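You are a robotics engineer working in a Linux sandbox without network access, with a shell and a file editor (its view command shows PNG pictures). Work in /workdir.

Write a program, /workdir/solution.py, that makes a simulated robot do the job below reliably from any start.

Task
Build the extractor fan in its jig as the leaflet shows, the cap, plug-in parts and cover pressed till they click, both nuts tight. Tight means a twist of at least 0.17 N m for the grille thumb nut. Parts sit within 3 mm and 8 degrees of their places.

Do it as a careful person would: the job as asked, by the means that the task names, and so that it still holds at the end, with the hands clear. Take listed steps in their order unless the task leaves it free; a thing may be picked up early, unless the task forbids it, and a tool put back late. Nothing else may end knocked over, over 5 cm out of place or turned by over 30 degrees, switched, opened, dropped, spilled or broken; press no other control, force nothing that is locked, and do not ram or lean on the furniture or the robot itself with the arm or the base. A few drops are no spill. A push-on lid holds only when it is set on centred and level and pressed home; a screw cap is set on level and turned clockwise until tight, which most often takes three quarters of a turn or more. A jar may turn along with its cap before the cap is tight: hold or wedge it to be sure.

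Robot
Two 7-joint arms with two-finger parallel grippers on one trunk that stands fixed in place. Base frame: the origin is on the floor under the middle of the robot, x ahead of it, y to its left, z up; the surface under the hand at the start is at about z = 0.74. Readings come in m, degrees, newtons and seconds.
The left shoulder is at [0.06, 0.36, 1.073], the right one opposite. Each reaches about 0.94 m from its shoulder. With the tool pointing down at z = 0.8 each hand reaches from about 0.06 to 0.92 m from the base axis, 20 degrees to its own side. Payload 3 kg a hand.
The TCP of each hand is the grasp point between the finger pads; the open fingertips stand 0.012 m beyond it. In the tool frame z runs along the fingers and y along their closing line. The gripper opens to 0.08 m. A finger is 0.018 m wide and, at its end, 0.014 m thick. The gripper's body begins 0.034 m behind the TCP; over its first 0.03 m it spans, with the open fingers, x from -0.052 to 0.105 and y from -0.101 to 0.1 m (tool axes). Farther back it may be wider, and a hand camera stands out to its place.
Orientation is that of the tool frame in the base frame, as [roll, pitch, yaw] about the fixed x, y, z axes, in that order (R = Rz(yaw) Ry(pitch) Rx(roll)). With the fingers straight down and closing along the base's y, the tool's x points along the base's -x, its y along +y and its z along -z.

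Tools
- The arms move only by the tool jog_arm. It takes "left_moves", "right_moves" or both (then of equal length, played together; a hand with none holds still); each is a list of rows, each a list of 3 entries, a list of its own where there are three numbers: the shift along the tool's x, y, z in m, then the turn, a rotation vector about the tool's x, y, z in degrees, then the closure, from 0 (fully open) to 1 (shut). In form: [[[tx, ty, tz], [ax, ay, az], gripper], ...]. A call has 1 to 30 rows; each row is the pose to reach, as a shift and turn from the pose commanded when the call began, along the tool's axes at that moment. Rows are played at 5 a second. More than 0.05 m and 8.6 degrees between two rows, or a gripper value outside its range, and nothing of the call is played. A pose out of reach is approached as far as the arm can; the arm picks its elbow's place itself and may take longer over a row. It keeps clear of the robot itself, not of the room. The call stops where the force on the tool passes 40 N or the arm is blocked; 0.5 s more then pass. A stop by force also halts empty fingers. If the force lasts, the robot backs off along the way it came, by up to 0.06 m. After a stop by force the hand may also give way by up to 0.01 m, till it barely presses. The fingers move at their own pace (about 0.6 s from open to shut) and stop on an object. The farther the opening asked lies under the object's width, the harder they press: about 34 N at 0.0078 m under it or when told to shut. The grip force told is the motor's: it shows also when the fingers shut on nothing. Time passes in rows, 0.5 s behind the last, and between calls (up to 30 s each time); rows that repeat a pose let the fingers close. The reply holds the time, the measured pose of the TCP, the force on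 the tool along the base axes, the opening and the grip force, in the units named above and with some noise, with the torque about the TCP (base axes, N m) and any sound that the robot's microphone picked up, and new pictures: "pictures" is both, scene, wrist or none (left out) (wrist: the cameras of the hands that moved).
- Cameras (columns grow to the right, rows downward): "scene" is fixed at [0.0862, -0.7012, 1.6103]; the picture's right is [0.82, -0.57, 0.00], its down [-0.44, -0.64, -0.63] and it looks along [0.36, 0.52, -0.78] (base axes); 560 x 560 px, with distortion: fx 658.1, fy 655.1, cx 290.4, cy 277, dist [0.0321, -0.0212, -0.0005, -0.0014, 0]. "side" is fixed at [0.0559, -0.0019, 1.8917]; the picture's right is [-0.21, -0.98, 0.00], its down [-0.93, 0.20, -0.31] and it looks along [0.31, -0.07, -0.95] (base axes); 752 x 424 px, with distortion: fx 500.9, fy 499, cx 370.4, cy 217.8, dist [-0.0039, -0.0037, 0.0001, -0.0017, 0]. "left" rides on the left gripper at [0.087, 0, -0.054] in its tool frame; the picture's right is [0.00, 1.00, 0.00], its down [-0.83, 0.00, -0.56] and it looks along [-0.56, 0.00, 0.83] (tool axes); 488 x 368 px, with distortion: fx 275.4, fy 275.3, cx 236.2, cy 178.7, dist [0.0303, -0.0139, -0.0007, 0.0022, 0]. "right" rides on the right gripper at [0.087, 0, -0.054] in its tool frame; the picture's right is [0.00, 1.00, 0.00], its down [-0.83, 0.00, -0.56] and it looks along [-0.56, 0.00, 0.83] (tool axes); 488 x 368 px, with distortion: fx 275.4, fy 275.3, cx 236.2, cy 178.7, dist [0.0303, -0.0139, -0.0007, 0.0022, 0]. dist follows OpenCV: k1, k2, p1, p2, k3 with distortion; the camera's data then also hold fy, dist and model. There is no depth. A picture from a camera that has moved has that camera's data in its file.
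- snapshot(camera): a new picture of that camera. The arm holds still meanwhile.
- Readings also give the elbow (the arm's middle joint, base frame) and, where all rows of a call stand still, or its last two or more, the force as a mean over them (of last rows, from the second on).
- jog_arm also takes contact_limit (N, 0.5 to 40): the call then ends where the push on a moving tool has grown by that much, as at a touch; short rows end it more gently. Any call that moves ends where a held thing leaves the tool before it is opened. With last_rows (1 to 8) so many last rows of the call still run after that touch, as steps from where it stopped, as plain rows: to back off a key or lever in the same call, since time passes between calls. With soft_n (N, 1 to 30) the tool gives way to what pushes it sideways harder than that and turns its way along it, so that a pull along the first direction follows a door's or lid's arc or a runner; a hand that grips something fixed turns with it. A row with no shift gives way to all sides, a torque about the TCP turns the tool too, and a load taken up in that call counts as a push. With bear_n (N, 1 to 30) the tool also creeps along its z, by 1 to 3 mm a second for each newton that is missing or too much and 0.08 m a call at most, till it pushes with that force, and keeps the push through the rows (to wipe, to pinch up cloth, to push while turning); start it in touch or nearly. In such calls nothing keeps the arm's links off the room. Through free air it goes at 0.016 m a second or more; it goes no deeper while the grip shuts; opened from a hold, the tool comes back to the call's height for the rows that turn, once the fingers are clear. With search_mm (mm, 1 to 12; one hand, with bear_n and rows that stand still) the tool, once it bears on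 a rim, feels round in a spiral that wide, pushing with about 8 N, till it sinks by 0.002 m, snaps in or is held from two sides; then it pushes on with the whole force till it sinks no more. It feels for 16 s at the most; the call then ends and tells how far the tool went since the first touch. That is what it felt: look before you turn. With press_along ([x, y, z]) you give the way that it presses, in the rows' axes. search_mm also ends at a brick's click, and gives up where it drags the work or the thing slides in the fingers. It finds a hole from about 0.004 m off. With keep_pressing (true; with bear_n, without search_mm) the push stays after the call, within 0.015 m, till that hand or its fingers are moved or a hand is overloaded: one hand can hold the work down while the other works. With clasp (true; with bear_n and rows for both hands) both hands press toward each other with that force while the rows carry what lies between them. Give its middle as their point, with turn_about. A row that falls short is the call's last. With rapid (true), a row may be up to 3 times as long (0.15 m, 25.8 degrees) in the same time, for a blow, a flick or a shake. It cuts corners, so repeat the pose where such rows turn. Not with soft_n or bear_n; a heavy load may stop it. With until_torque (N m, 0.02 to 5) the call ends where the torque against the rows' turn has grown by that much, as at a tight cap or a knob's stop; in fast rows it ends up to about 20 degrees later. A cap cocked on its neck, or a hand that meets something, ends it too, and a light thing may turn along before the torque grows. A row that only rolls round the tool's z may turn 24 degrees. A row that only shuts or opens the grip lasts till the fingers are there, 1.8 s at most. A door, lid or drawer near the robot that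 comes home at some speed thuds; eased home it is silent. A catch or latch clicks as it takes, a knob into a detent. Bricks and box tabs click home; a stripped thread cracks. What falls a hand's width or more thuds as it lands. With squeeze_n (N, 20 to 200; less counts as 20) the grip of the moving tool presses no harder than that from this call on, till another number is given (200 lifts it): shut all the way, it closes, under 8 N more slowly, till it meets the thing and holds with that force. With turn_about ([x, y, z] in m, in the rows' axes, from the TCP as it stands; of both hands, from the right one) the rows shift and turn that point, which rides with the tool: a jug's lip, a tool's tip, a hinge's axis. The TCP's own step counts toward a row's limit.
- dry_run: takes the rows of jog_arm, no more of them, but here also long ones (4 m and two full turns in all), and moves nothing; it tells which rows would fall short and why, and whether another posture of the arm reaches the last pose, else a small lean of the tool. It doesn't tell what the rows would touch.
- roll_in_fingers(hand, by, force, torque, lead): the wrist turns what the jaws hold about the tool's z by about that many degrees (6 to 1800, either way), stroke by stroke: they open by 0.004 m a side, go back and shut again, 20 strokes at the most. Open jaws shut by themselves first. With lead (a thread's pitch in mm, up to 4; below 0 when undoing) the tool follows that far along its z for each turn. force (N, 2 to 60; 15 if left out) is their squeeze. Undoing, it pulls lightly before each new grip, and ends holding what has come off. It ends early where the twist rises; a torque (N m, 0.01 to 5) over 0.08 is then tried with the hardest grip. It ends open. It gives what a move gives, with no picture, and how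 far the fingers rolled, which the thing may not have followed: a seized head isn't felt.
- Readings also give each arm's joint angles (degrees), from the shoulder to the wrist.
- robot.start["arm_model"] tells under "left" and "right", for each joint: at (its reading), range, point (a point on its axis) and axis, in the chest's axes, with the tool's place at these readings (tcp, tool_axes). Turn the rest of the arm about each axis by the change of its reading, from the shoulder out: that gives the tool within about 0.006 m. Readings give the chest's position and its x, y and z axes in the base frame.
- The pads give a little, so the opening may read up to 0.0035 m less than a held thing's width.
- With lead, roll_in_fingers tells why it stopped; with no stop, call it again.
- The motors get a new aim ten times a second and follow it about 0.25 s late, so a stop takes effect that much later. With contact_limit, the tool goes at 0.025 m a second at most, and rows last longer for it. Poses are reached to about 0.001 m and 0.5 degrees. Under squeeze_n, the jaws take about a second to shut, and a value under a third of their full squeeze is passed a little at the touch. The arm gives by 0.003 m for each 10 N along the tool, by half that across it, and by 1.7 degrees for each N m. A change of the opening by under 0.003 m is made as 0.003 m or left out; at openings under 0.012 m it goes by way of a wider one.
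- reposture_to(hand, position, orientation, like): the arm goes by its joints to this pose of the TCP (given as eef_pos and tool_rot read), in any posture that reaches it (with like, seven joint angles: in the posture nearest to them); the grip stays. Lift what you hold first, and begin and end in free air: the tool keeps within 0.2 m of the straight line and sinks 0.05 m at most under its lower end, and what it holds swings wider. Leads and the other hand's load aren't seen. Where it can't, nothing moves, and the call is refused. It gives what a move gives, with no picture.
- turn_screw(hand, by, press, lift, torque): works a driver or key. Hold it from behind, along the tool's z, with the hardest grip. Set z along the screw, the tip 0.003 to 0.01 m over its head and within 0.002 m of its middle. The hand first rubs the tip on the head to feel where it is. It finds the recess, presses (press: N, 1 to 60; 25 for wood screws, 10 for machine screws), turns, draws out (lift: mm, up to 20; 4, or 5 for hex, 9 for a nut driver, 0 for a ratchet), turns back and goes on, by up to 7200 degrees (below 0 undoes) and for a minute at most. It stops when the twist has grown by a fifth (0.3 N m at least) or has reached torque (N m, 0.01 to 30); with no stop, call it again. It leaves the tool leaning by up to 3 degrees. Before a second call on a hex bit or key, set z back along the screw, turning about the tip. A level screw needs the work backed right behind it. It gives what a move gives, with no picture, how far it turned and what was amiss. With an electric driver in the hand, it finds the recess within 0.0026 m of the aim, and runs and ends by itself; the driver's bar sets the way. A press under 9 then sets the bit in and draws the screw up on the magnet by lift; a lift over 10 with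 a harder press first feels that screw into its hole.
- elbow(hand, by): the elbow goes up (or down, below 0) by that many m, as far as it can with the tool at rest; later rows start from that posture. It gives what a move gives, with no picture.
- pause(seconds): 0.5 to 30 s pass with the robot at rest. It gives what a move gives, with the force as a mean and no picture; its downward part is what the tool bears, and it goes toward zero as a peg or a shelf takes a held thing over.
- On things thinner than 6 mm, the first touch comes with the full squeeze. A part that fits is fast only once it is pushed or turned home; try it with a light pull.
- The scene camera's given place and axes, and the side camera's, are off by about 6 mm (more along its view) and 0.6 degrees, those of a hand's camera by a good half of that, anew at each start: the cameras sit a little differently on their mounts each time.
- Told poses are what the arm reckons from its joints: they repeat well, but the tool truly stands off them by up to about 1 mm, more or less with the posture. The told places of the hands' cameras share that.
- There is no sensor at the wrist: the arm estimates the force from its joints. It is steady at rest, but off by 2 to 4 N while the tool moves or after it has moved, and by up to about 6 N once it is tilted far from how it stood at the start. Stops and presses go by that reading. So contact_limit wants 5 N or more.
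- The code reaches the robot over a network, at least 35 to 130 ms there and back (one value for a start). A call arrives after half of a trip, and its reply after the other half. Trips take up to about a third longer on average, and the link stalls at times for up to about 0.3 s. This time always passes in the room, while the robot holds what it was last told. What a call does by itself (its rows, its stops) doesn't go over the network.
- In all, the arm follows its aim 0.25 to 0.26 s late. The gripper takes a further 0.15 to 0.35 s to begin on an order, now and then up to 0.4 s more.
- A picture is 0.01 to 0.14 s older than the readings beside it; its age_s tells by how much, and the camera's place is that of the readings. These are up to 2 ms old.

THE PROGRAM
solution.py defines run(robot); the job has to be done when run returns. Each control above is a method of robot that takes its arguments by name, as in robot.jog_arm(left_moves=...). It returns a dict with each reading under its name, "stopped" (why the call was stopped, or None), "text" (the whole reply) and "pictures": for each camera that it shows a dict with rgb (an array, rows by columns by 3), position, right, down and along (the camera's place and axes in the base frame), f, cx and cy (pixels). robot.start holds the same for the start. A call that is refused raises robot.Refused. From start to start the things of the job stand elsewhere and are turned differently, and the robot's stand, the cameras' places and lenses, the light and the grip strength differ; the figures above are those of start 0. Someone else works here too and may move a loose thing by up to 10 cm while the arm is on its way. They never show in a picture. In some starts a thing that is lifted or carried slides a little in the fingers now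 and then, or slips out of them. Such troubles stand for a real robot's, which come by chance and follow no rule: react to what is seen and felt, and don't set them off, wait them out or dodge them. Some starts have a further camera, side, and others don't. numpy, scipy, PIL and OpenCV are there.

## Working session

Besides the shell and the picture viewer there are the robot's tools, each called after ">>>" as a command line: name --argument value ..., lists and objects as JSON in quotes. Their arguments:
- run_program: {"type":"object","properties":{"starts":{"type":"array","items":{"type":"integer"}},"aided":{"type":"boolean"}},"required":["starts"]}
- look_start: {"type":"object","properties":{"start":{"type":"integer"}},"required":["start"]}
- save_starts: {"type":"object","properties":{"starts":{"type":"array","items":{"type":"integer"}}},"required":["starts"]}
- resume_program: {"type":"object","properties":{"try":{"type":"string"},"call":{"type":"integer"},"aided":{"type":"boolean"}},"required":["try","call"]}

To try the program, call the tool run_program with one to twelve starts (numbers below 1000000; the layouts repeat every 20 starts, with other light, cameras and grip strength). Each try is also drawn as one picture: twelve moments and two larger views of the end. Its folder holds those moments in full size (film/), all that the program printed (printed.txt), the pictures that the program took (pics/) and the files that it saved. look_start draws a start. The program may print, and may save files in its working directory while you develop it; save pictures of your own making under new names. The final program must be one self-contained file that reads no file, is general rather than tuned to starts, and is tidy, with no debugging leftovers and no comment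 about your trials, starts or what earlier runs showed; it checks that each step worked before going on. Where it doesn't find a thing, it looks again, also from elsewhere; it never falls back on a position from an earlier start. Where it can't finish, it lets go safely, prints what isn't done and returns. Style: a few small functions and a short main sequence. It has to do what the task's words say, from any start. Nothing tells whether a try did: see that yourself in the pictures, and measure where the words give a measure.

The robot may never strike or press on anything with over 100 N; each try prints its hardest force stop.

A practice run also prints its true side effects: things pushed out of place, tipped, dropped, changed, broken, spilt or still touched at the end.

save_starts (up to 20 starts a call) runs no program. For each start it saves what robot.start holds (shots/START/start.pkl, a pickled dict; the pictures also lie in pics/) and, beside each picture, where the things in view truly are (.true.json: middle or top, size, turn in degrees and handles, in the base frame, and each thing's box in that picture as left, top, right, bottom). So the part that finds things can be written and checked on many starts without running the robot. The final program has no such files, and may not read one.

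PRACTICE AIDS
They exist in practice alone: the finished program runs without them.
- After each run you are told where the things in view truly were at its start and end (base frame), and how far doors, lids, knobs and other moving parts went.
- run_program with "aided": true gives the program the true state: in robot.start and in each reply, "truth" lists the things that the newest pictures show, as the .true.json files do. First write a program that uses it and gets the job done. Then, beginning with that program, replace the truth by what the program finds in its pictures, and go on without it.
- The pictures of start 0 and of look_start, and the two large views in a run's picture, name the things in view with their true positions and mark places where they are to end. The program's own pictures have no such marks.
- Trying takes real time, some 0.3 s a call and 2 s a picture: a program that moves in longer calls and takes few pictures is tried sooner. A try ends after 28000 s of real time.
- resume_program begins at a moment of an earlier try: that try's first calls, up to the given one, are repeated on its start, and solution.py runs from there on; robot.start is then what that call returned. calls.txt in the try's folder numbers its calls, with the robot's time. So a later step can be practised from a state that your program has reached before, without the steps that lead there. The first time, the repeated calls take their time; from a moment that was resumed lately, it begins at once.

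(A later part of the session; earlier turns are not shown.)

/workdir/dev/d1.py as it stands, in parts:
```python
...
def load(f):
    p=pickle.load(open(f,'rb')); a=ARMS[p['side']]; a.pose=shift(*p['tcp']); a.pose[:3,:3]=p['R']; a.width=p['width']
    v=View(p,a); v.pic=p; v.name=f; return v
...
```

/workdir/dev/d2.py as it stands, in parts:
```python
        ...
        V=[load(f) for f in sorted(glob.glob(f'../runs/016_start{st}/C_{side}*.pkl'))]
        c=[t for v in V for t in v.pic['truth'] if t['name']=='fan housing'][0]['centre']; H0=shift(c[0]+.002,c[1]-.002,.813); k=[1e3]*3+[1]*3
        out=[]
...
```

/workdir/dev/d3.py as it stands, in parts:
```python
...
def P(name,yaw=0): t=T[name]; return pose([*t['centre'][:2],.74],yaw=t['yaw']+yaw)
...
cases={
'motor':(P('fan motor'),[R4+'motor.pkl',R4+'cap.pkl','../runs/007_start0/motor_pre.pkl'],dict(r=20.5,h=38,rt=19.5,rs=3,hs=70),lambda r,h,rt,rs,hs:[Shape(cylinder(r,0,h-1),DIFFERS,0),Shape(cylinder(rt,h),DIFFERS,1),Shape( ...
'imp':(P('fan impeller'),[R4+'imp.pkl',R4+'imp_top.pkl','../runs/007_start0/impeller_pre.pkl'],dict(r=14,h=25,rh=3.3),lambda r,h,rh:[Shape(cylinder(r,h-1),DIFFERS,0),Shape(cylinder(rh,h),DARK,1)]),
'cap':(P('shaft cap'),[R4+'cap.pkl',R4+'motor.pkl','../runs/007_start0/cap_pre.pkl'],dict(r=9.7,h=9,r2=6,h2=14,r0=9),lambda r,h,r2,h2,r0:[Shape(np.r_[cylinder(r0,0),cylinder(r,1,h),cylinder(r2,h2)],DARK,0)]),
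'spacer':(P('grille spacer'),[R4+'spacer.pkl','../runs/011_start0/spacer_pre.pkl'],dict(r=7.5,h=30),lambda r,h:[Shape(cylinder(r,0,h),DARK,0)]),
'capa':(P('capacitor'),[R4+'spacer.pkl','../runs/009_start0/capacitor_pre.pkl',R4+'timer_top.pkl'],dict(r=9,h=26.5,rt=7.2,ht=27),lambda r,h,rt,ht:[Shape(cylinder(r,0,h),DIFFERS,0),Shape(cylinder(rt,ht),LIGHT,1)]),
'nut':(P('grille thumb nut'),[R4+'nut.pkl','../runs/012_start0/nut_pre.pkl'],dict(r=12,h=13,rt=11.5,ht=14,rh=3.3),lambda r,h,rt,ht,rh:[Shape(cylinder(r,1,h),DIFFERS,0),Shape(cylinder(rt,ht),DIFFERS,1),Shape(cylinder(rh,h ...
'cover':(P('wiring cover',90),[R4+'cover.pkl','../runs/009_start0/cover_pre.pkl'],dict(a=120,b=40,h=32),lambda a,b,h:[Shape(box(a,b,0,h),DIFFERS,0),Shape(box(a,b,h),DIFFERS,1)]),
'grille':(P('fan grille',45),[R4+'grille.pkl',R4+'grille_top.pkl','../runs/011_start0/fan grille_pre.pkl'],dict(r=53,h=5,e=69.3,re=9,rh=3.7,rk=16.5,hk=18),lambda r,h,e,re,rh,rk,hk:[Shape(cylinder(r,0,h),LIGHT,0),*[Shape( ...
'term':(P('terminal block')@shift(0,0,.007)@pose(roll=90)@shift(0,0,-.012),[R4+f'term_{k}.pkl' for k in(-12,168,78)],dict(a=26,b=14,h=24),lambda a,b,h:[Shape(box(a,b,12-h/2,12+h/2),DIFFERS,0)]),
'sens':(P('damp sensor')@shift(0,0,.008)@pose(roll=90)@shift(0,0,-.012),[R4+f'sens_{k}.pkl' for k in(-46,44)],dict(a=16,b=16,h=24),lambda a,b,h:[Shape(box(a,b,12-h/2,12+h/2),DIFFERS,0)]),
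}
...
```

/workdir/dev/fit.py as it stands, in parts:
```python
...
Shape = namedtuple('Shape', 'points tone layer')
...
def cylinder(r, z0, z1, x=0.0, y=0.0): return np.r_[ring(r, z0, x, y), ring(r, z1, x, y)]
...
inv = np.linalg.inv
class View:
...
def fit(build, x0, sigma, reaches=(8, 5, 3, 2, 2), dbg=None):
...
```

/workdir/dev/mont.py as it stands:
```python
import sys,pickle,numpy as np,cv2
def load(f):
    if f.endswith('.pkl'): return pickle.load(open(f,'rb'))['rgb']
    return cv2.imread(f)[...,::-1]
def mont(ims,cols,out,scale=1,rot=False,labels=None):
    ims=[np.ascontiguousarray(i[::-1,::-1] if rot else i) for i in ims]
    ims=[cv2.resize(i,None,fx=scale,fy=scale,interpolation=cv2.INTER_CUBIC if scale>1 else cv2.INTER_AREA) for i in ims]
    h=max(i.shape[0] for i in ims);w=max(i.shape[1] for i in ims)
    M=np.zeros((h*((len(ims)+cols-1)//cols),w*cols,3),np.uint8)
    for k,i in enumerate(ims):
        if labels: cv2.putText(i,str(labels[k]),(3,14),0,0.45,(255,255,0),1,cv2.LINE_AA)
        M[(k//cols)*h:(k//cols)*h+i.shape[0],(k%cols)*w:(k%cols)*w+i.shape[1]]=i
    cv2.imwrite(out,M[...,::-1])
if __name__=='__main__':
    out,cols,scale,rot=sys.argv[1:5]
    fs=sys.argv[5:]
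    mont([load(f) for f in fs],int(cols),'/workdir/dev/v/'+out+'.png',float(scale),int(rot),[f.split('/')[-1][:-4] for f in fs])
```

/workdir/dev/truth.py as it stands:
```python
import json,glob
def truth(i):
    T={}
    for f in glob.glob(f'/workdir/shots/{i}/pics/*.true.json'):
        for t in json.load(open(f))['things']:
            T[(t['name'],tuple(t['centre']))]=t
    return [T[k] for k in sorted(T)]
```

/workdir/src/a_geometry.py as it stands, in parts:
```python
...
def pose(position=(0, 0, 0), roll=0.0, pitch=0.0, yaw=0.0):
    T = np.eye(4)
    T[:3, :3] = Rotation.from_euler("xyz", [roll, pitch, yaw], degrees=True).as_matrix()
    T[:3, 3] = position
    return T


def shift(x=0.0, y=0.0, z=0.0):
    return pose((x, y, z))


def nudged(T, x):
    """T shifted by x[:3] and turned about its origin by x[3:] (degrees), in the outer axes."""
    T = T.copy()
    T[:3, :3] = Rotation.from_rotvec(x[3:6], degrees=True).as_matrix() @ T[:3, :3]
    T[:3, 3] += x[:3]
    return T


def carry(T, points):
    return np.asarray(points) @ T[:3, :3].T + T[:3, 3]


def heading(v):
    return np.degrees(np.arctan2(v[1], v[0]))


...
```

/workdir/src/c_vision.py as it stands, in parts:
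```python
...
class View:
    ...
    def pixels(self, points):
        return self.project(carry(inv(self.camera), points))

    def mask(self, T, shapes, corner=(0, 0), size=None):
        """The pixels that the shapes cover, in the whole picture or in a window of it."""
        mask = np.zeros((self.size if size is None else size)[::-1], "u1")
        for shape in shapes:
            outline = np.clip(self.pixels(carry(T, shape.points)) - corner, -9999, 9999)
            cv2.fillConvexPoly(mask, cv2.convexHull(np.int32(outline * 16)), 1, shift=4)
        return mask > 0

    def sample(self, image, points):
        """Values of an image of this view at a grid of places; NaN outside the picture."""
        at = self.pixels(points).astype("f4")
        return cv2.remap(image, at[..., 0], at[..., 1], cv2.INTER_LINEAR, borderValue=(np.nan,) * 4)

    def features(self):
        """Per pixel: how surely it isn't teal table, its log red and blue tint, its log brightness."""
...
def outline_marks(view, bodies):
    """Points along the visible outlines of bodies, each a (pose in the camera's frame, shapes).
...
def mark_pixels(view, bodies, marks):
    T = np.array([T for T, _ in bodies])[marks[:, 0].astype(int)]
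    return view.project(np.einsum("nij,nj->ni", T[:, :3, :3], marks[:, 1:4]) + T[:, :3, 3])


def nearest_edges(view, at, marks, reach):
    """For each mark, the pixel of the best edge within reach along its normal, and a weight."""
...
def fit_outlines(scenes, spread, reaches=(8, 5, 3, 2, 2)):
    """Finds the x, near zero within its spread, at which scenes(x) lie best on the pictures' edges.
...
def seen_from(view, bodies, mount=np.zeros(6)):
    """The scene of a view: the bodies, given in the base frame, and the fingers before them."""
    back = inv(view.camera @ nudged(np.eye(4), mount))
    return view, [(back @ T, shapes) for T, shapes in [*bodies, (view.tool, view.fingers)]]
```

View /workdir/dev/v/a.png

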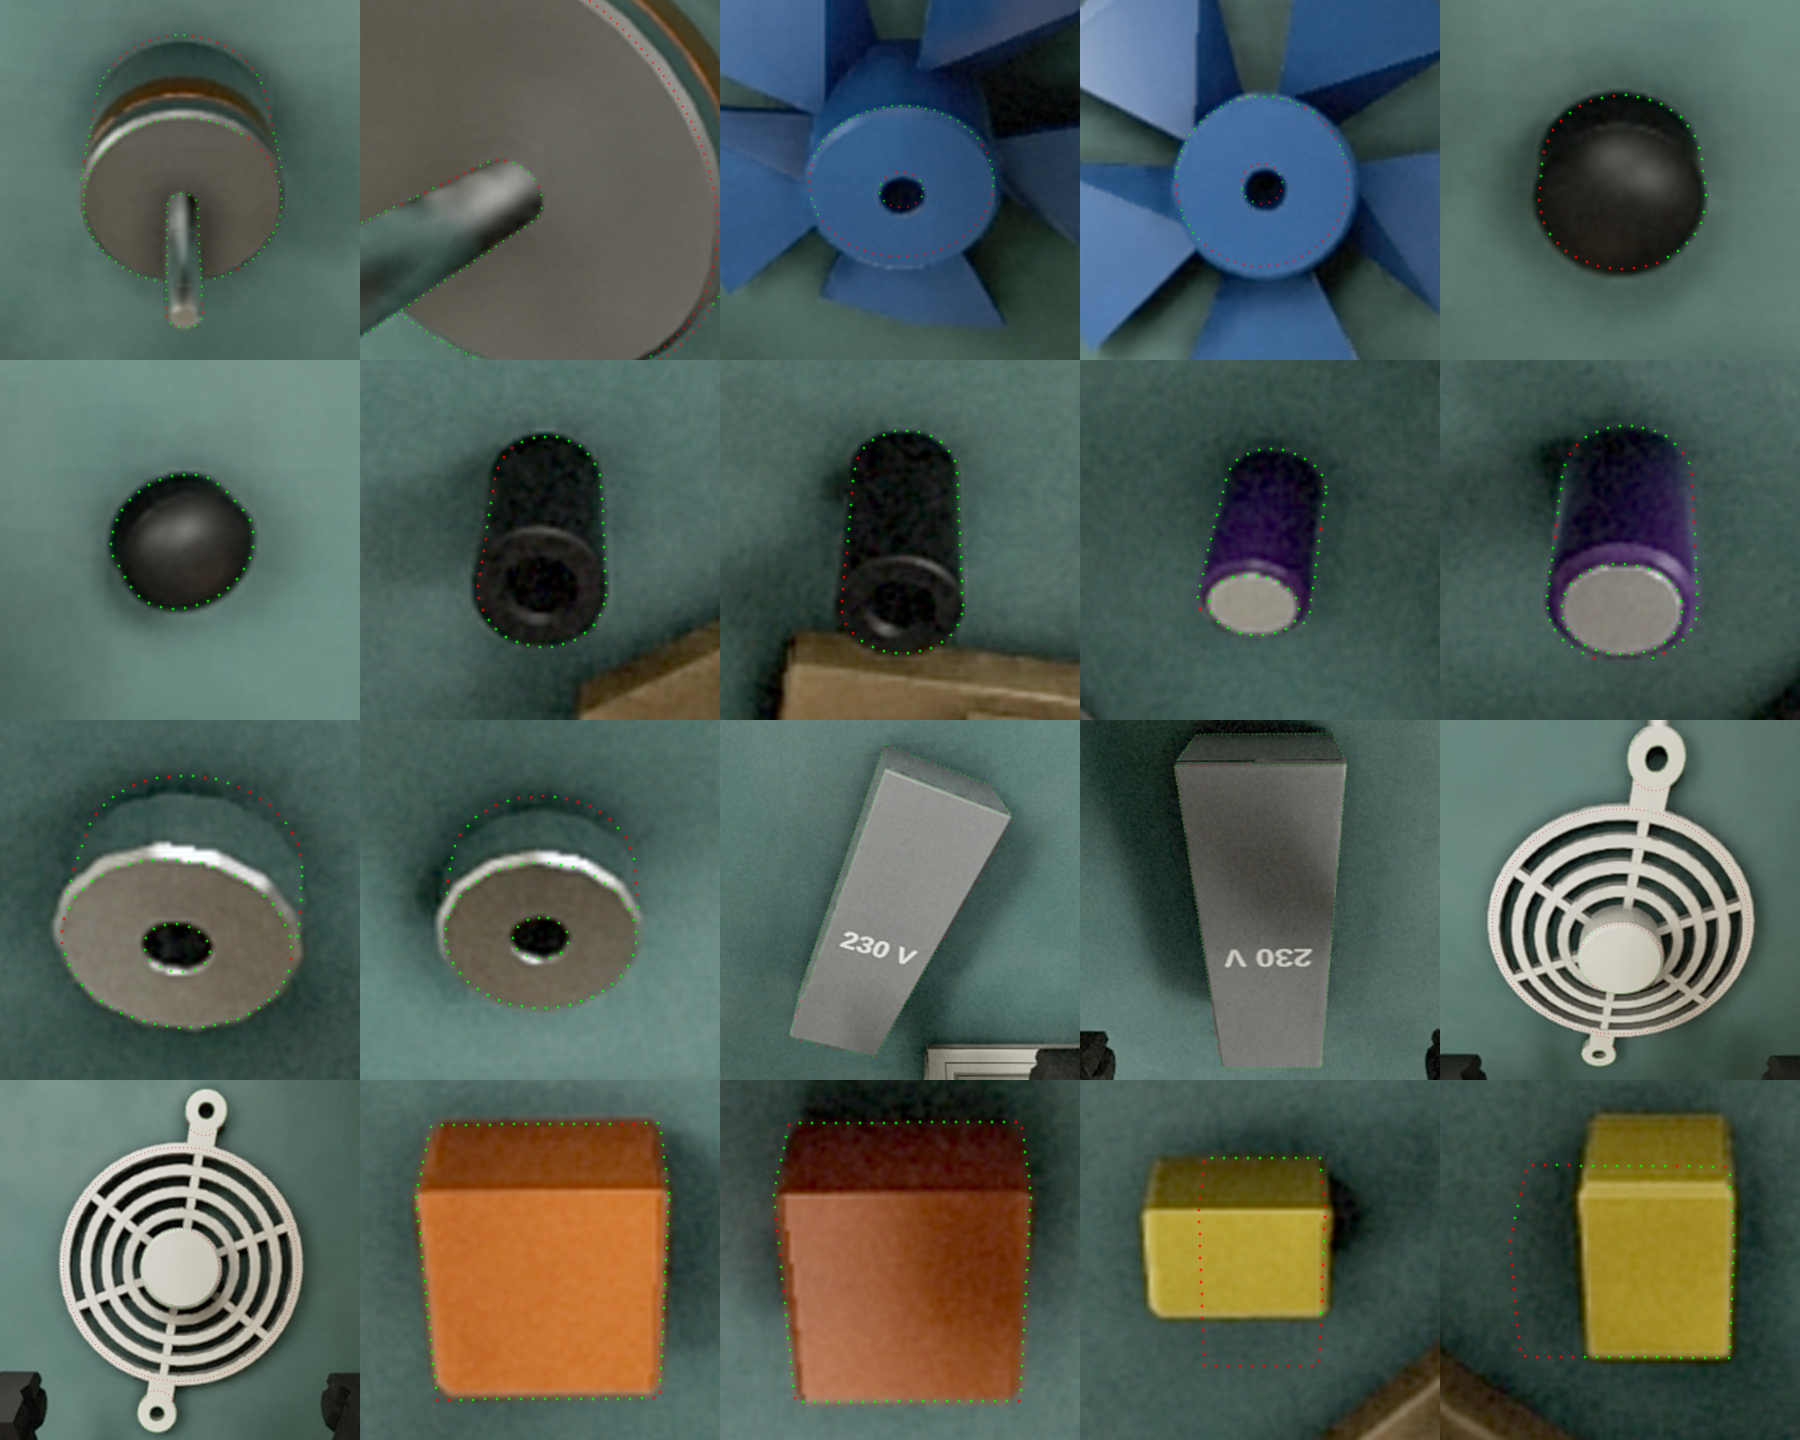

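```bash
cd /workdir/dev; python3 - <<'EOF'
s=open('d3.py').read()
s=s[:s.index('ims=[]')]
s=s.replace("P('damp sensor')","P('damp sensor',90)").replace("dict(r=53,","dict(r=55,").replace("dict(r=12,h=13,rt=11.5,ht=14,rh=3.3),lambda r,h,rt,ht,rh:[Shape(cylinder(r,1,h)","dict(r=12,h=13,rt=11.5,ht=14,rh=3.3,h0=4),lambda r,h,rt,ht,rh,h0:[Shape(cylinder(r,h0,h)")
s+='''
import fit as F
ims=[]
for n,(T0,fs,d,make) in cases.items():
    V=[load(f) for f in fs]; O=[F.View(v.pic) for v in V]; d0=np.array(list(d.values()),float); m=len(d0)
    def build(x):
        out=[]
        for k,(v,o) in enumerate(zip(V,O)):
            y=x[m+3*k:m+3*k+3]; T=inv(v.camera)@nudged(T0,np.r_[y[:2],0,0,0,y[2]])
            out.append((o,[s._replace(points=carry(T,s.points)) for s in make(*(d0+x[:m]))]))
        return out
    dbg={}
    x,q=F.fit(build,np.zeros(m+3*len(V)),[1.5]*m+[.001,.001,1]*len(V),(7,5,4,3,2,2),dbg)
    print(n,'q%.2f'%q,dict(zip(d,np.round(d0+x[:m],1).tolist())),x[m:].reshape(-1,3)[:,:2].ravel()*1e3)
for f in ('012_start0/nut_hover','011_start0/nut_hover','008_start0/shaft cap_hover','007_start0/motor_hover','007_start0/impeller_hover','009_start0/terminal_hover','011_start0/spacer_hover','009_start0/capacitor_hover'):
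    im=pickle.load(open('../runs/'+f+'.pkl','rb'))['rgb'][150:368,150:330][::-1,::-1]
    ims.append((255*(im/255.)**.6).astype('u1'))
mont(ims,4,'v/a.png',2.4)
'''
open('d3b.py','w').write(s)
EOF
python3 d3b.py
```

```text
motor q0.81 {'r': 19.5, 'h': 36.1, 'rt': 20.2, 'rs': 3.0, 'hs': 69.8} [ 0.31 -0.08  0.58  0.06  0.37  0.36]
imp q0.88 {'r': 14.9, 'h': 26.3, 'rh': 3.3} [0.38 0.13 0.77 0.42 0.18 0.48]
cap q1.00 {'r': 9.9, 'h': 9.7, 'r2': 7.1, 'h2': 14.4, 'r0': 9.0} [ 0.71 -0.54  0.47 -0.37  0.58  0.1 ]
spacer q0.98 {'r': 7.8, 'h': 29.9} [0.22 0.51 0.33 1.13]
capa q0.89 {'r': 8.7, 'h': 26.3, 'rt': 7.0, 'ht': 27.0} [-0.34  0.59 -0.26  0.98 -0.54  0.98]
nut q0.94 {'r': 12.2, 'h': 13.0, 'rt': 12.4, 'ht': 13.4, 'rh': 3.4, 'h0': 4.8} [-0.24  0.08  0.02  0.17]
cover q0.93 {'a': 119.1, 'b': 39.3, 'h': 32.2} [-0.28 -0.06  0.75 -0.36]
grille q0.88 {'r': 55.0, 'h': 4.7, 'e': 69.5, 're': 8.9, 'rh': 3.6, 'rk': 17.1, 'hk': 17.4} [ 1.01  0.1   0.8   0.23  1.05 -0.11]
term q0.90 {'a': 26.2, 'b': 13.6, 'h': 23.3} [ 0.   -0.28  0.31 -0.63  0.56 -0.59]
sens q0.94 {'a': 16.2, 'b': 15.2, 'h': 23.6} [-0.56 -0.06 -0.64 -0.27]
```

View /workdir/dev/v/a.png

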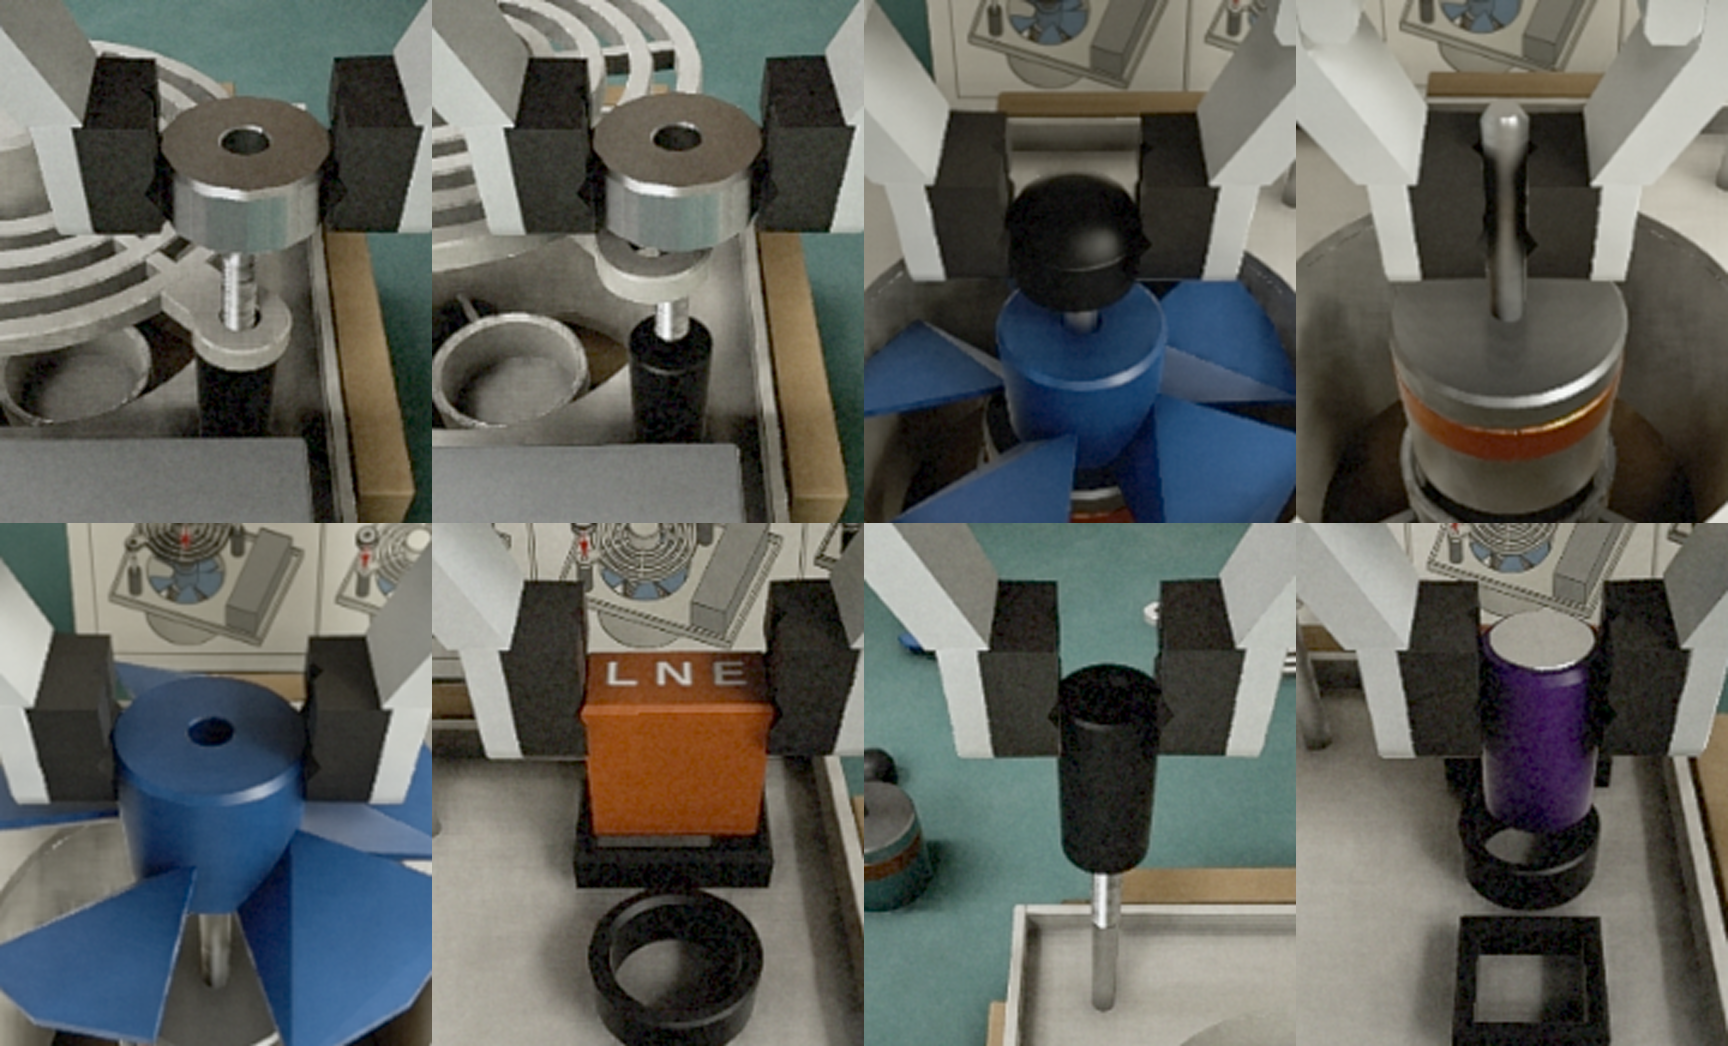

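```bash
cd /workdir/src; cat > b_models.py <<'EOF'


# ---------------------------------------------------------------- the fan, the leaflet and the hand

@dataclass(eq=False)
class Kind:
    """A kind of part, modelled as fitted, with its foot at the origin. Lengths are in millimetres."""
    name: str
    shapes: list
    tint: tuple          # log red and blue over green, and log brightness over the table's
    seats: list          # its foot's places in the housing's frame
    entry: float         # how far over its seat it may first touch
    grip: tuple          # the TCP's height over its foot, and its width there
    push: float          # newtons with which it is pressed home
    clicks: bool = False
    bore: float = 0      # the fingertips straddle so much when they press on its top
    period: float = 0    # the turn in degrees after which it is the same again; 0 if round
    lettered: bool = False

    @property
    def points(self):
        return np.concatenate([shape.points for shape in self.shapes])

    @property
    def size(self):
        return np.ptp(self.points, axis=0)


def place(x, y, z, yaw=0):
    return pose(MM * np.array([x, y, z]), yaw=yaw)


def plug_in(name, depth, width, tint, x):
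    return Kind(name, [Shape(box(depth - 0.2, width - 0.2, 0, 23.8), DIFFERS, 0)], tint, [place(x, -69, 0)], 6.5,
                (24, width), 30, clicks=True, period=90 if depth == width else 180, lettered=True)


# The housing's frame lies in the middle of its plate, with the row of sockets along x at -y.
PLATE = 73 * MM
STUDS = [(49, -24), (-49, 74)]
HOUSING = [Shape(box(144, 200, 3, 6.7), LIGHT, 0),
           Shape(cylinder(47.85, 0, y=25), DARK, 1),
           Shape(cylinder(12.3, 0, 9.3, x=14.1, y=-69), DARK, 1),
           *[Shape(box(a + 6.6, b + 6.6, 0, 6.5, x=x, y=-69), DARK, 1) for a, b, x in ((16, 24, -45), (16, 16, -16), (14, 26, 45.1))],
           *[Shape(cylinder(3, 0, 50, x=x, y=y), DIFFERS, 2) for x, y in STUDS]]
JIG = [Shape(points, UNSEEN, -1) for points in (box(180, 238, -73, -63), box(170, 92, -73, 7), box(102, 228, -73, 7), box(146, 202, -73, 7))]
LEAFLET = [Shape(np.r_[box(0, 420, 0), box(0, 420, 0, 265, x=190)], DIFFERS, 0)]

MOTOR = Kind("motor", [Shape(cylinder(19.8, 1, 35.5), DIFFERS, 0), Shape(cylinder(20.1, 36), DIFFERS, 1), Shape(cylinder(3, 36, 70), DIFFERS, 2)],
             (0, -0.1, -0.2), [place(0, 25, -51)], 17, (60, 6), 12)
IMPELLER = Kind("impeller", [Shape(cylinder(43, 2, 15), UNSEEN, 0), Shape(cylinder(14.8, 24.6), DIFFERS, 1), Shape(cylinder(3.3, 25.2), DARK, 2)],
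                (-0.7, 0.4, -0.4), [place(0, 25, -15.5)], 34.5, (29.5, 28), 30, bore=9)
CAP = Kind("shaft cap", [Shape(np.r_[cylinder(9.6, 0), cylinder(9.9, 9.3), cylinder(8.4, 12.3), cylinder(5, 14)], DARK, 0)],
           (0, -0.1, -1.3), [place(0, 25, 10)], 9, (15, 19), 30, clicks=True)
SENSOR = plug_in("damp sensor", 16, 16, (0.1, -1, 0.5), -16)
TIMER = plug_in("timer module", 16, 24, (-0.5, -0.6, 0), -45)
TERMINAL = plug_in("terminal block", 14, 26, (0.6, -0.6, 0), 45.1)
CAPACITOR = Kind("capacitor", [Shape(cylinder(8.7, 0, 26.3), DIFFERS, 0), Shape(cylinder(7, 27), LIGHT, 1)],
                 (0.1, 0.3, -0.5), [place(14.1, -69, 0)], 9.3, (27, 17), 30)
COVER = Kind("wiring cover", [Shape(box(119.5, 39.6, 0, 32), DIFFERS, 0), Shape(box(119.5, 39.6, 32), DIFFERS, 1)],
             (0, 0, 0.1), [place(0, -69, 0)], 27, (27, 40), 30, clicks=True, period=180)
SPACER = Kind("spacer", [Shape(cylinder(7.7, 0, 30), DARK, 0)],
              (0, -0.1, -1.3), [place(x, y, 0) for x, y in STUDS], 50, (33, 14.5), 8, bore=8)
GRILLE = Kind("grille", [Shape(cylinder(55, 0, 4.7), LIGHT, 0), Shape(cylinder(17, 17.2), DIFFERS, 1),
                         *[Shape(cylinder(8.9, 0, 4.7, x=x), LIGHT, 0) for x in (69.3, -69.3)],
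                         *[Shape(cylinder(3.6, 4.7, x=x), DARK, 1) for x in (69.3, -69.3)]],
              (0, -0.1, 0.5), [place(0, 25, 30, yaw=-45)], 20, (19.5, 33), 8, period=180)
NUT = Kind("thumb nut", [Shape(np.r_[cylinder(6, 0), cylinder(12.1, 4.5, 13)], DIFFERS, 0), Shape(cylinder(12.2, 13.4), DIFFERS, 1),
                         Shape(cylinder(3.4, 14), DARK, 2)],
           (0, -0.1, 0.3), [place(x, y, 35) for x, y in STUDS], 15, (15.5, 24), 6)
KINDS = [MOTOR, IMPELLER, CAP, SENSOR, TIMER, TERMINAL, CAPACITOR, COVER, SPACER, GRILLE, NUT]


def fingers(width):
    """What the fingers hide from their camera, in the tool's frame."""
    half = width / MM / 2
    return [Shape(points, UNSEEN, 0) for s in (1, -1) for points in (
        box(19, 16, -9, 12.5, y=s * (half + 7.5)), np.r_[box(19, 10, -5, y=s * (half + 11)), box(24, 22, -26, -45, y=s * (half + 17))])]


@dataclass(eq=False)
class Thing:
    kind: Kind
    pose: np.ndarray

    @property
    def body(self):
        return self.pose, self.kind.shapes

    @property
    def middle(self):
        return carry(self.pose, [0, 0, self.kind.size[2] / 2])

    @property
    def upright(self):
        return self.pose[2, 2] > 0.9


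def resting(kind, turn, spot, table):
    """A thing, turned as given, that rests on the table with its middle over the spot."""
    thing = Thing(kind, turn.copy())
    thing.pose[:3, 3] += [*(spot[:2] - thing.middle[:2]), table - carry(thing.pose, kind.points)[:, 2].min()]
    return thing
EOF
cat > d_search.py <<'EOF'


# ---------------------------------------------------------------- finding things

CELL = 2 * MM
GRID = np.stack(np.meshgrid(np.arange(0, 1.3, CELL), np.arange(-0.9, 0.9, CELL)), -1)


def cells(points):
    """Column and row in the maps of the table."""
    return (np.asarray(points)[..., :2] - GRID[0, 0]) / CELL


def paint(canvas, points, value):
    cv2.fillConvexPoly(canvas, cv2.convexHull(np.int32(cells(points) * 16)), value, shift=4)
    return canvas


def grown(image, radius):
    return cv2.dilate(image, cv2.getStructuringElement(cv2.MORPH_ELLIPSE, (2 * round(radius) + 1,) * 2))


def level_maps(views, images, height):
    """The images as they show the level at that height, from above."""
    points = np.dstack([GRID, np.full(GRID.shape[:2], height)])
    return np.array([view.sample(image, points) for view, image in zip(views, images)])


def spot_housing(views):
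    """The rough pose of the housing, by matching its pattern of light and dark from above."""
    maps = level_maps(views, [view.features()[..., 3] for view in views], TABLE + PLATE)
    light = np.nansum(np.clip(maps, -1, 1), 0) / np.maximum(np.isfinite(maps).sum(0), 1)
    light = cv2.resize(light.astype("f4"), None, fx=0.5, fy=0.5, interpolation=cv2.INTER_AREA)
    matches = []
    for yaw in range(0, 360, 4):
        pattern = np.zeros((140, 140), "f4")
        for shape in HOUSING[:-2]:
            paint(pattern, carry(pose([*GRID[0, 0] + 69.5 * CELL, 0], yaw=yaw), shape.points), max(shape.tone, 0))
        pattern = cv2.resize(pattern, (70, 70), interpolation=cv2.INTER_AREA)
        _, score, _, corner = cv2.minMaxLoc(cv2.matchTemplate(light, pattern - pattern.mean(), cv2.TM_CCORR))
        matches.append((score, yaw, corner))
    _, yaw, corner = max(matches)
    return pose([*GRID[0, 0] + (2 * np.array(corner) + 69.5) * CELL, TABLE + PLATE], yaw=yaw)


def carve(views, features, height):
    """Maps of where every view sees something at that height, and of the table's extent."""
    maps = level_maps(views, [f[..., 0] for f in features], height)
    count = np.isfinite(maps).sum(0)
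    lowest = np.sort(np.nan_to_num(maps, nan=1), 0)
    solid = np.where(count > 3, (lowest[0] + lowest[1]) / 2, lowest[0]) > 0.5
    _, labels, stats, _ = cv2.connectedComponentsWithStats(cv2.erode(np.uint8(~solid), np.ones((5, 5))))
    table = paint(np.zeros(solid.shape, "u1"), GRID[labels == 1 + np.argmax(stats[1:, 4])], 1) > 0
    return solid & table & (count > 0), table


def patches(solid):
    """The places covered by each connected patch of a map, the largest first."""
    solid = cv2.morphologyEx(np.uint8(solid), cv2.MORPH_OPEN, np.ones((3, 3)))
    _, labels, stats, _ = cv2.connectedComponentsWithStats(solid)
    return [GRID[labels == k] for k in 1 + np.argsort(-stats[1:, 4])]


def spot_leaflet(patch):
    """The leaflet's pose, from the straight front edge of its patch."""
    fronts = []
    for yaw in np.arange(-60, 60, 0.5):
        local = patch @ pose(yaw=yaw)[:2, :2]
        front = local[local[:, 0] < np.percentile(local[:, 0], 1) + 0.01]
        fronts.append((np.ptp(front[:, 1]) - front[:, 0].std(), len(front), yaw, front))
    _, _, yaw, front = max(fronts, key=lambda f: f[1])
    return pose(yaw=yaw) @ shift(front[:, 0].min(), (front[:, 1].min() + front[:, 1].max()) / 2, TABLE)


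def likeness(thing, views, features):
    """How well a thing's silhouette and tint agree with the views: about 1 at best."""
    inner, outer = [np.zeros((0, 4))], [np.zeros(0)]
    for view, feature in zip(views, features):
        at = view.pixels(carry(thing.pose, thing.kind.points))
        low, high = np.clip([at.min(0) - 8, at.max(0) + 9], 0, view.size).astype(int)
        if (high - low > 12).all():
            window = feature[low[1]:high[1], low[0]:high[0]]
            inside = view.mask(*thing.body, low, high - low)
            band = (grown(np.uint8(inside), 4) > 0) & ~inside
            inner.append(window[inside & np.isfinite(window[..., 0])])
            outer.append(window[band & np.isfinite(window[..., 0]), 0])
    inner, outer = np.concatenate(inner), np.concatenate(outer)
    if min(len(inner), len(outer)) < 20:
        return -1
    tint = np.median(inner[:, 1:], 0)
    likeness.last = inner[:, 0].mean(), outer.mean(), tint
    return inner[:, 0].mean() - outer.mean() - norm(np.maximum(np.abs(tint - thing.kind.tint) - [0.15, 0.15, 0.4], 0) * [1, 1, 0.4])


def guesses(kind, patch, table):
    """The ways in which a part of this kind could rest on a patch of that size."""
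    rests = [pose()] if kind in (IMPELLER, GRILLE, COVER) else [pose(), pose(pitch=90)] + [pose(roll=90)] * kind.lettered
    for rest in rests:
        area = np.prod(np.ptp(carry(rest, kind.points), axis=0)[:2]) / CELL ** 2
        if 0.2 < len(patch) / area < 2.5:
            turns = range(0, 360, 15) if rest[2, 2] < 0.5 and not kind.lettered else range(0, 180, 10) if kind.period else [0]
            yield from (resting(kind, pose(yaw=yaw) @ rest, patch.mean(0), table) for yaw in turns)


def name_parts(found, wanted, views, features, table):
    """Matches patches and wanted kinds, the surest match first."""
    matches = []
    for (k, patch), kind in product(enumerate(found), set(wanted)):
        rated = [(likeness(thing, views, features) + 0.04 * (thing.upright != kind.lettered), k, thing) for thing in guesses(kind, patch, table)]
        matches += sorted(rated, key=lambda m: m[0])[-1:]
    things, wanted, taken = [], list(wanted), set()
    for score, k, thing in sorted(matches, key=lambda m: -m[0]):
        if score > 0.15 and thing.kind in wanted and k not in taken:
            things.append(thing)
            wanted.remove(thing.kind)
            taken.add(k)
    return things
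EOF
cat > /workdir/dev/lib.py <<'EOF'
import sys,pickle,glob,types,time
for f in sorted(glob.glob('/workdir/src/[a-y]_*.py')): exec(compile(open(f).read(),f,'exec'))
from mont import mont
np.set_printoptions(precision=2,suppress=True,linewidth=220)
ARMS={s:types.SimpleNamespace(mount=np.eye(4),side=s) for s in ('left','right')}
def load(f):
    p=pickle.load(open(f,'rb')); a=ARMS[p['side']]; a.pose=shift(*p['tcp']); a.pose[:3,:3]=p['R']; a.width=p['width']
    if 'mount' in p: a.mount=p['mount']
    v=View(p,a); v.pic=p; v.name=f; return v
def draw(view,bodies,z=3,crop=None,only=None):
    im=cv2.resize((255*(view.pic['rgb']/255.)**.65).astype('u1'),None,fx=z,fy=z,interpolation=cv2.INTER_CUBIC)
    m=outline_marks(view,bodies); at=mark_pixels(view,bodies,m); e,w=nearest_edges(view,at,m,2)
    for u,q,s in zip(at,e,w):
        cv2.circle(im,tuple(int(round(c)) for c in (u+.5)*z-.5),1 if z>2 else 0,(0,255,0) if norm(u-q)<1.2 and s>.2 else (255,0,0),-1)
    if crop:
        if only is not None: at=at[m[:,0]==only]
        c=((at.min(0)+at.max(0))/2*z).astype(int); im=cv2.getRectSubPix(im,(crop,crop),(float(c[0]),float(c[1])))
    return im
NAMES={'motor':'fan motor','impeller':'fan impeller','spacer':'grille spacer','grille':'fan grille','thumb nut':'grille thumb nut'}
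def tname(k): return NAMES.get(k.name,k.name)
def truths(V):
    T={}
    for v in V:
        for t in v.pic['truth']: T[(t['name'],tuple(np.round(t['centre'],2)))]=t
    return list(T.values())
EOF
cat > /workdir/dev/d4.py <<'EOF'
from lib import *
def prep(st,run='016'):
    for a in ARMS.values(): a.mount=np.eye(4)
    V=[load(f) for f in sorted(glob.glob(f'../runs/{run}_start{st}/S_*.pkl'))]; T=truths(V)
    c=[t for t in T if t['name']=='fan housing'][0]['centre']
    H0=spot_housing(V); e0=(H0[:2,3]-c[:2])*1e3,heading(H0[:,0])
    for side in ('left','right'):
        a=ARMS[side]; H=H0
        for U,re in (([v for v in V if v.arm is a],(10,7,5,3,2)),([load(f) for f in sorted(glob.glob(f'../runs/{run}_start{st}/C_{side}*.pkl'))],(14,10,7,5,3,2,2))):
            x,q=fit_outlines(lambda x:[seen_from(v,[(nudged(H,x[:6]),HOUSING)],x[6:]) for v in U],[.004,.004,.0007,0,0,2,.003,.003,.007,.3,.3,.3],re)
            a.mount=a.mount@nudged(np.eye(4),x[6:]); H=nudged(H,x[:6])
    return V,T,H,(e0,q[0])
if __name__=='__main__':
  ims=[]; stats={}
  for st in map(int,sys.argv[2:]):
    t0=time.time(); V,T,H,e=prep(st,sys.argv[1]); F=[v.features() for v in V]
    solid,table=carve(V,F,TABLE+.009)
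    jig=np.zeros(solid.shape,'u1')
    for s in JIG: paint(jig,carry(H,s.points),1)
    P=patches(solid&(grown(jig,3)==0)); L=spot_leaflet(P[0])
    lt=[t for t in T if 'leaflet' in t['name']]
    for v,f in zip(V,F): f[v.mask(H,JIG+HOUSING)|v.mask(L,LEAFLET)]=np.nan
    things=name_parts(P[1:],[k for k in KINDS for _ in k.seats],V,F,TABLE)
    out=[]
    for th in things:
        c=min([t for t in T if t['name']==tname(th.kind)],key=lambda t:norm(th.middle[:2]-t['centre'][:2])); err=norm(th.middle[:2]-c['centre'][:2])*1e3
        s=likeness(th,V,F); i,o,tint=likeness.last
        if err<8: stats.setdefault(th.kind.name,[]).append([*tint,i,o,s,err])
        if err>3.5 or th.upright==th.kind.lettered: out.append('%s err %.0f up %d s %.2f'%(th.kind.name,err,th.upright,s))
    print(st,'%.0fs'%(time.time()-t0),e[0][0],'%.0f q%.2f'%(e[0][1],e[1]),'leaflet',(carry(L,[.0965,0,0])[:2]-lt[0]['centre'][:2])*1e3 if lt else None,'%.1f'%(heading(L[:,0])-90-lt[0]['yaw'] if lt else 0),len(P),len(things),out)
    ims.append(np.dstack([solid*255,table*80+jig*100,solid*255]).astype('u1')[::-1,::-1].transpose(1,0,2)[100:560,150:750].copy())
  mont(ims,5,'v/a.png',.6)
  for k,v in stats.items(): print('%-15s'%k,len(v),np.min(v,0),np.max(v,0))
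EOF
cd /workdir/dev; python3 d4.py 016 0 21 22 23 24 25 26 27 28 29
```

```text
0 7s [0. 1.] 0 q0.91 leaflet [-0.32  1.23] -0.5 17 13 ['motor err 4 up 1 s 0.63']
21 6s [0. 1.] 0 q0.90 leaflet [-1.75  0.5 ] 0.5 15 13 ['timer module err 4 up 0 s 0.63', 'motor err 5 up 1 s 0.57', 'wiring cover err 6 up 1 s 0.35']
22 7s [0. 1.] 0 q0.90 leaflet [-0.33 -0.76] -0.5 17 12 ['wiring cover err 4 up 1 s 0.53', 'motor err 102 up 1 s 0.51', 'timer module err 9 up 0 s 0.49']
23 6s [-2. -1.] 0 q0.90 leaflet [-2.95 -1.24] 0.5 16 12 ['impeller err 5 up 1 s 0.66', 'motor err 196 up 1 s 0.53']
24 7s [-2. -1.] 0 q0.90 leaflet [-2.73  0.46] 0.0 14 13 ['motor err 5 up 1 s 0.59']
25 7s [0. 1.] 0 q0.91 leaflet [-1.18  2.5 ] 0.0 15 13 ['grille err 4 up 1 s 0.65', 'wiring cover err 5 up 1 s 0.55', 'motor err 4 up 1 s 0.52']
26 7s [0. 3.] 0 q0.90 leaflet [-2.87  1.16] 0.0 15 13 ['motor err 6 up 1 s 0.57', 'wiring cover err 7 up 1 s 0.50']
27 7s [-4. -3.] 0 q0.90 leaflet [-2.3   1.18] 0.5 17 13 ['shaft cap err 2 up 0 s 0.65', 'motor err 4 up 1 s 0.56', 'spacer err 4 up 1 s 0.51']
28 6s [0. 1.] 0 q0.90 leaflet [-2.39 -0.6 ] -0.5 15 13 ['thumb nut err 4 up 1 s 0.57', 'motor err 6 up 1 s 0.46', 'wiring cover err 14 up 1 s 0.42']
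29 6s [0. 1.] 0 q0.89 leaflet [-1.66  0.6 ] 0.5 15 13 ['shaft cap err 2 up 0 s 0.78', 'wiring cover err 6 up 1 s 0.56']
wiring cover    9 [-0.04 -0.15  0.07  0.92  0.15  0.35  1.76] [ 0.07 -0.    0.3   0.97  0.61  0.81  7.44]
capacitor       10 [-0.02 -0.01 -0.86  0.86  0.06  0.59  0.06] [ 0.1   0.15 -0.3   0.93  0.21  0.82  3.27]
grille          10 [ 0.02 -0.17  0.37  0.93  0.2   0.58  0.41] [ 0.11 -0.06  0.62  1.    0.37  0.79  3.68]
spacer          20 [-0.33 -0.24 -1.71  0.71  0.02  0.5   0.79] [-0.01 -0.03 -1.17  0.93  0.3   0.75  3.82]
thumb nut       20 [-0.05 -0.25 -0.11  0.73  0.09  0.57  0.47] [ 0.07 -0.04  0.66  0.91  0.27  0.79  3.91]
impeller        10 [-0.59  0.33 -0.83  0.78  0.09  0.55  0.61] [-0.45  0.48 -0.16  0.85  0.17  0.73  4.54]
damp sensor     10 [ 0.09 -1.19  0.41  0.97  0.2   0.67  0.09] [ 0.17 -0.93  0.62  0.99  0.32  0.79  2.01]
shaft cap       10 [-0.33 -0.27 -1.65  0.76  0.04  0.55  0.32] [-0.06 -0.06 -1.05  0.88  0.15  0.78  2.32]
terminal block  8 [ 0.55 -0.81 -0.08  0.95  0.29  0.54  0.31] [ 0.72 -0.54  0.22  1.    0.42  0.68  1.98]
motor           8 [-0.03 -0.19 -0.61  0.82  0.24  0.46  3.36] [ 0.03 -0.05 -0.07  0.9   0.43  0.63  5.9 ]
timer module    9 [-0.83 -0.77 -0.22  0.74  0.06  0.58  0.86] [-0.58 -0.62  0.16  0.93  0.2   0.76  3.57]
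```

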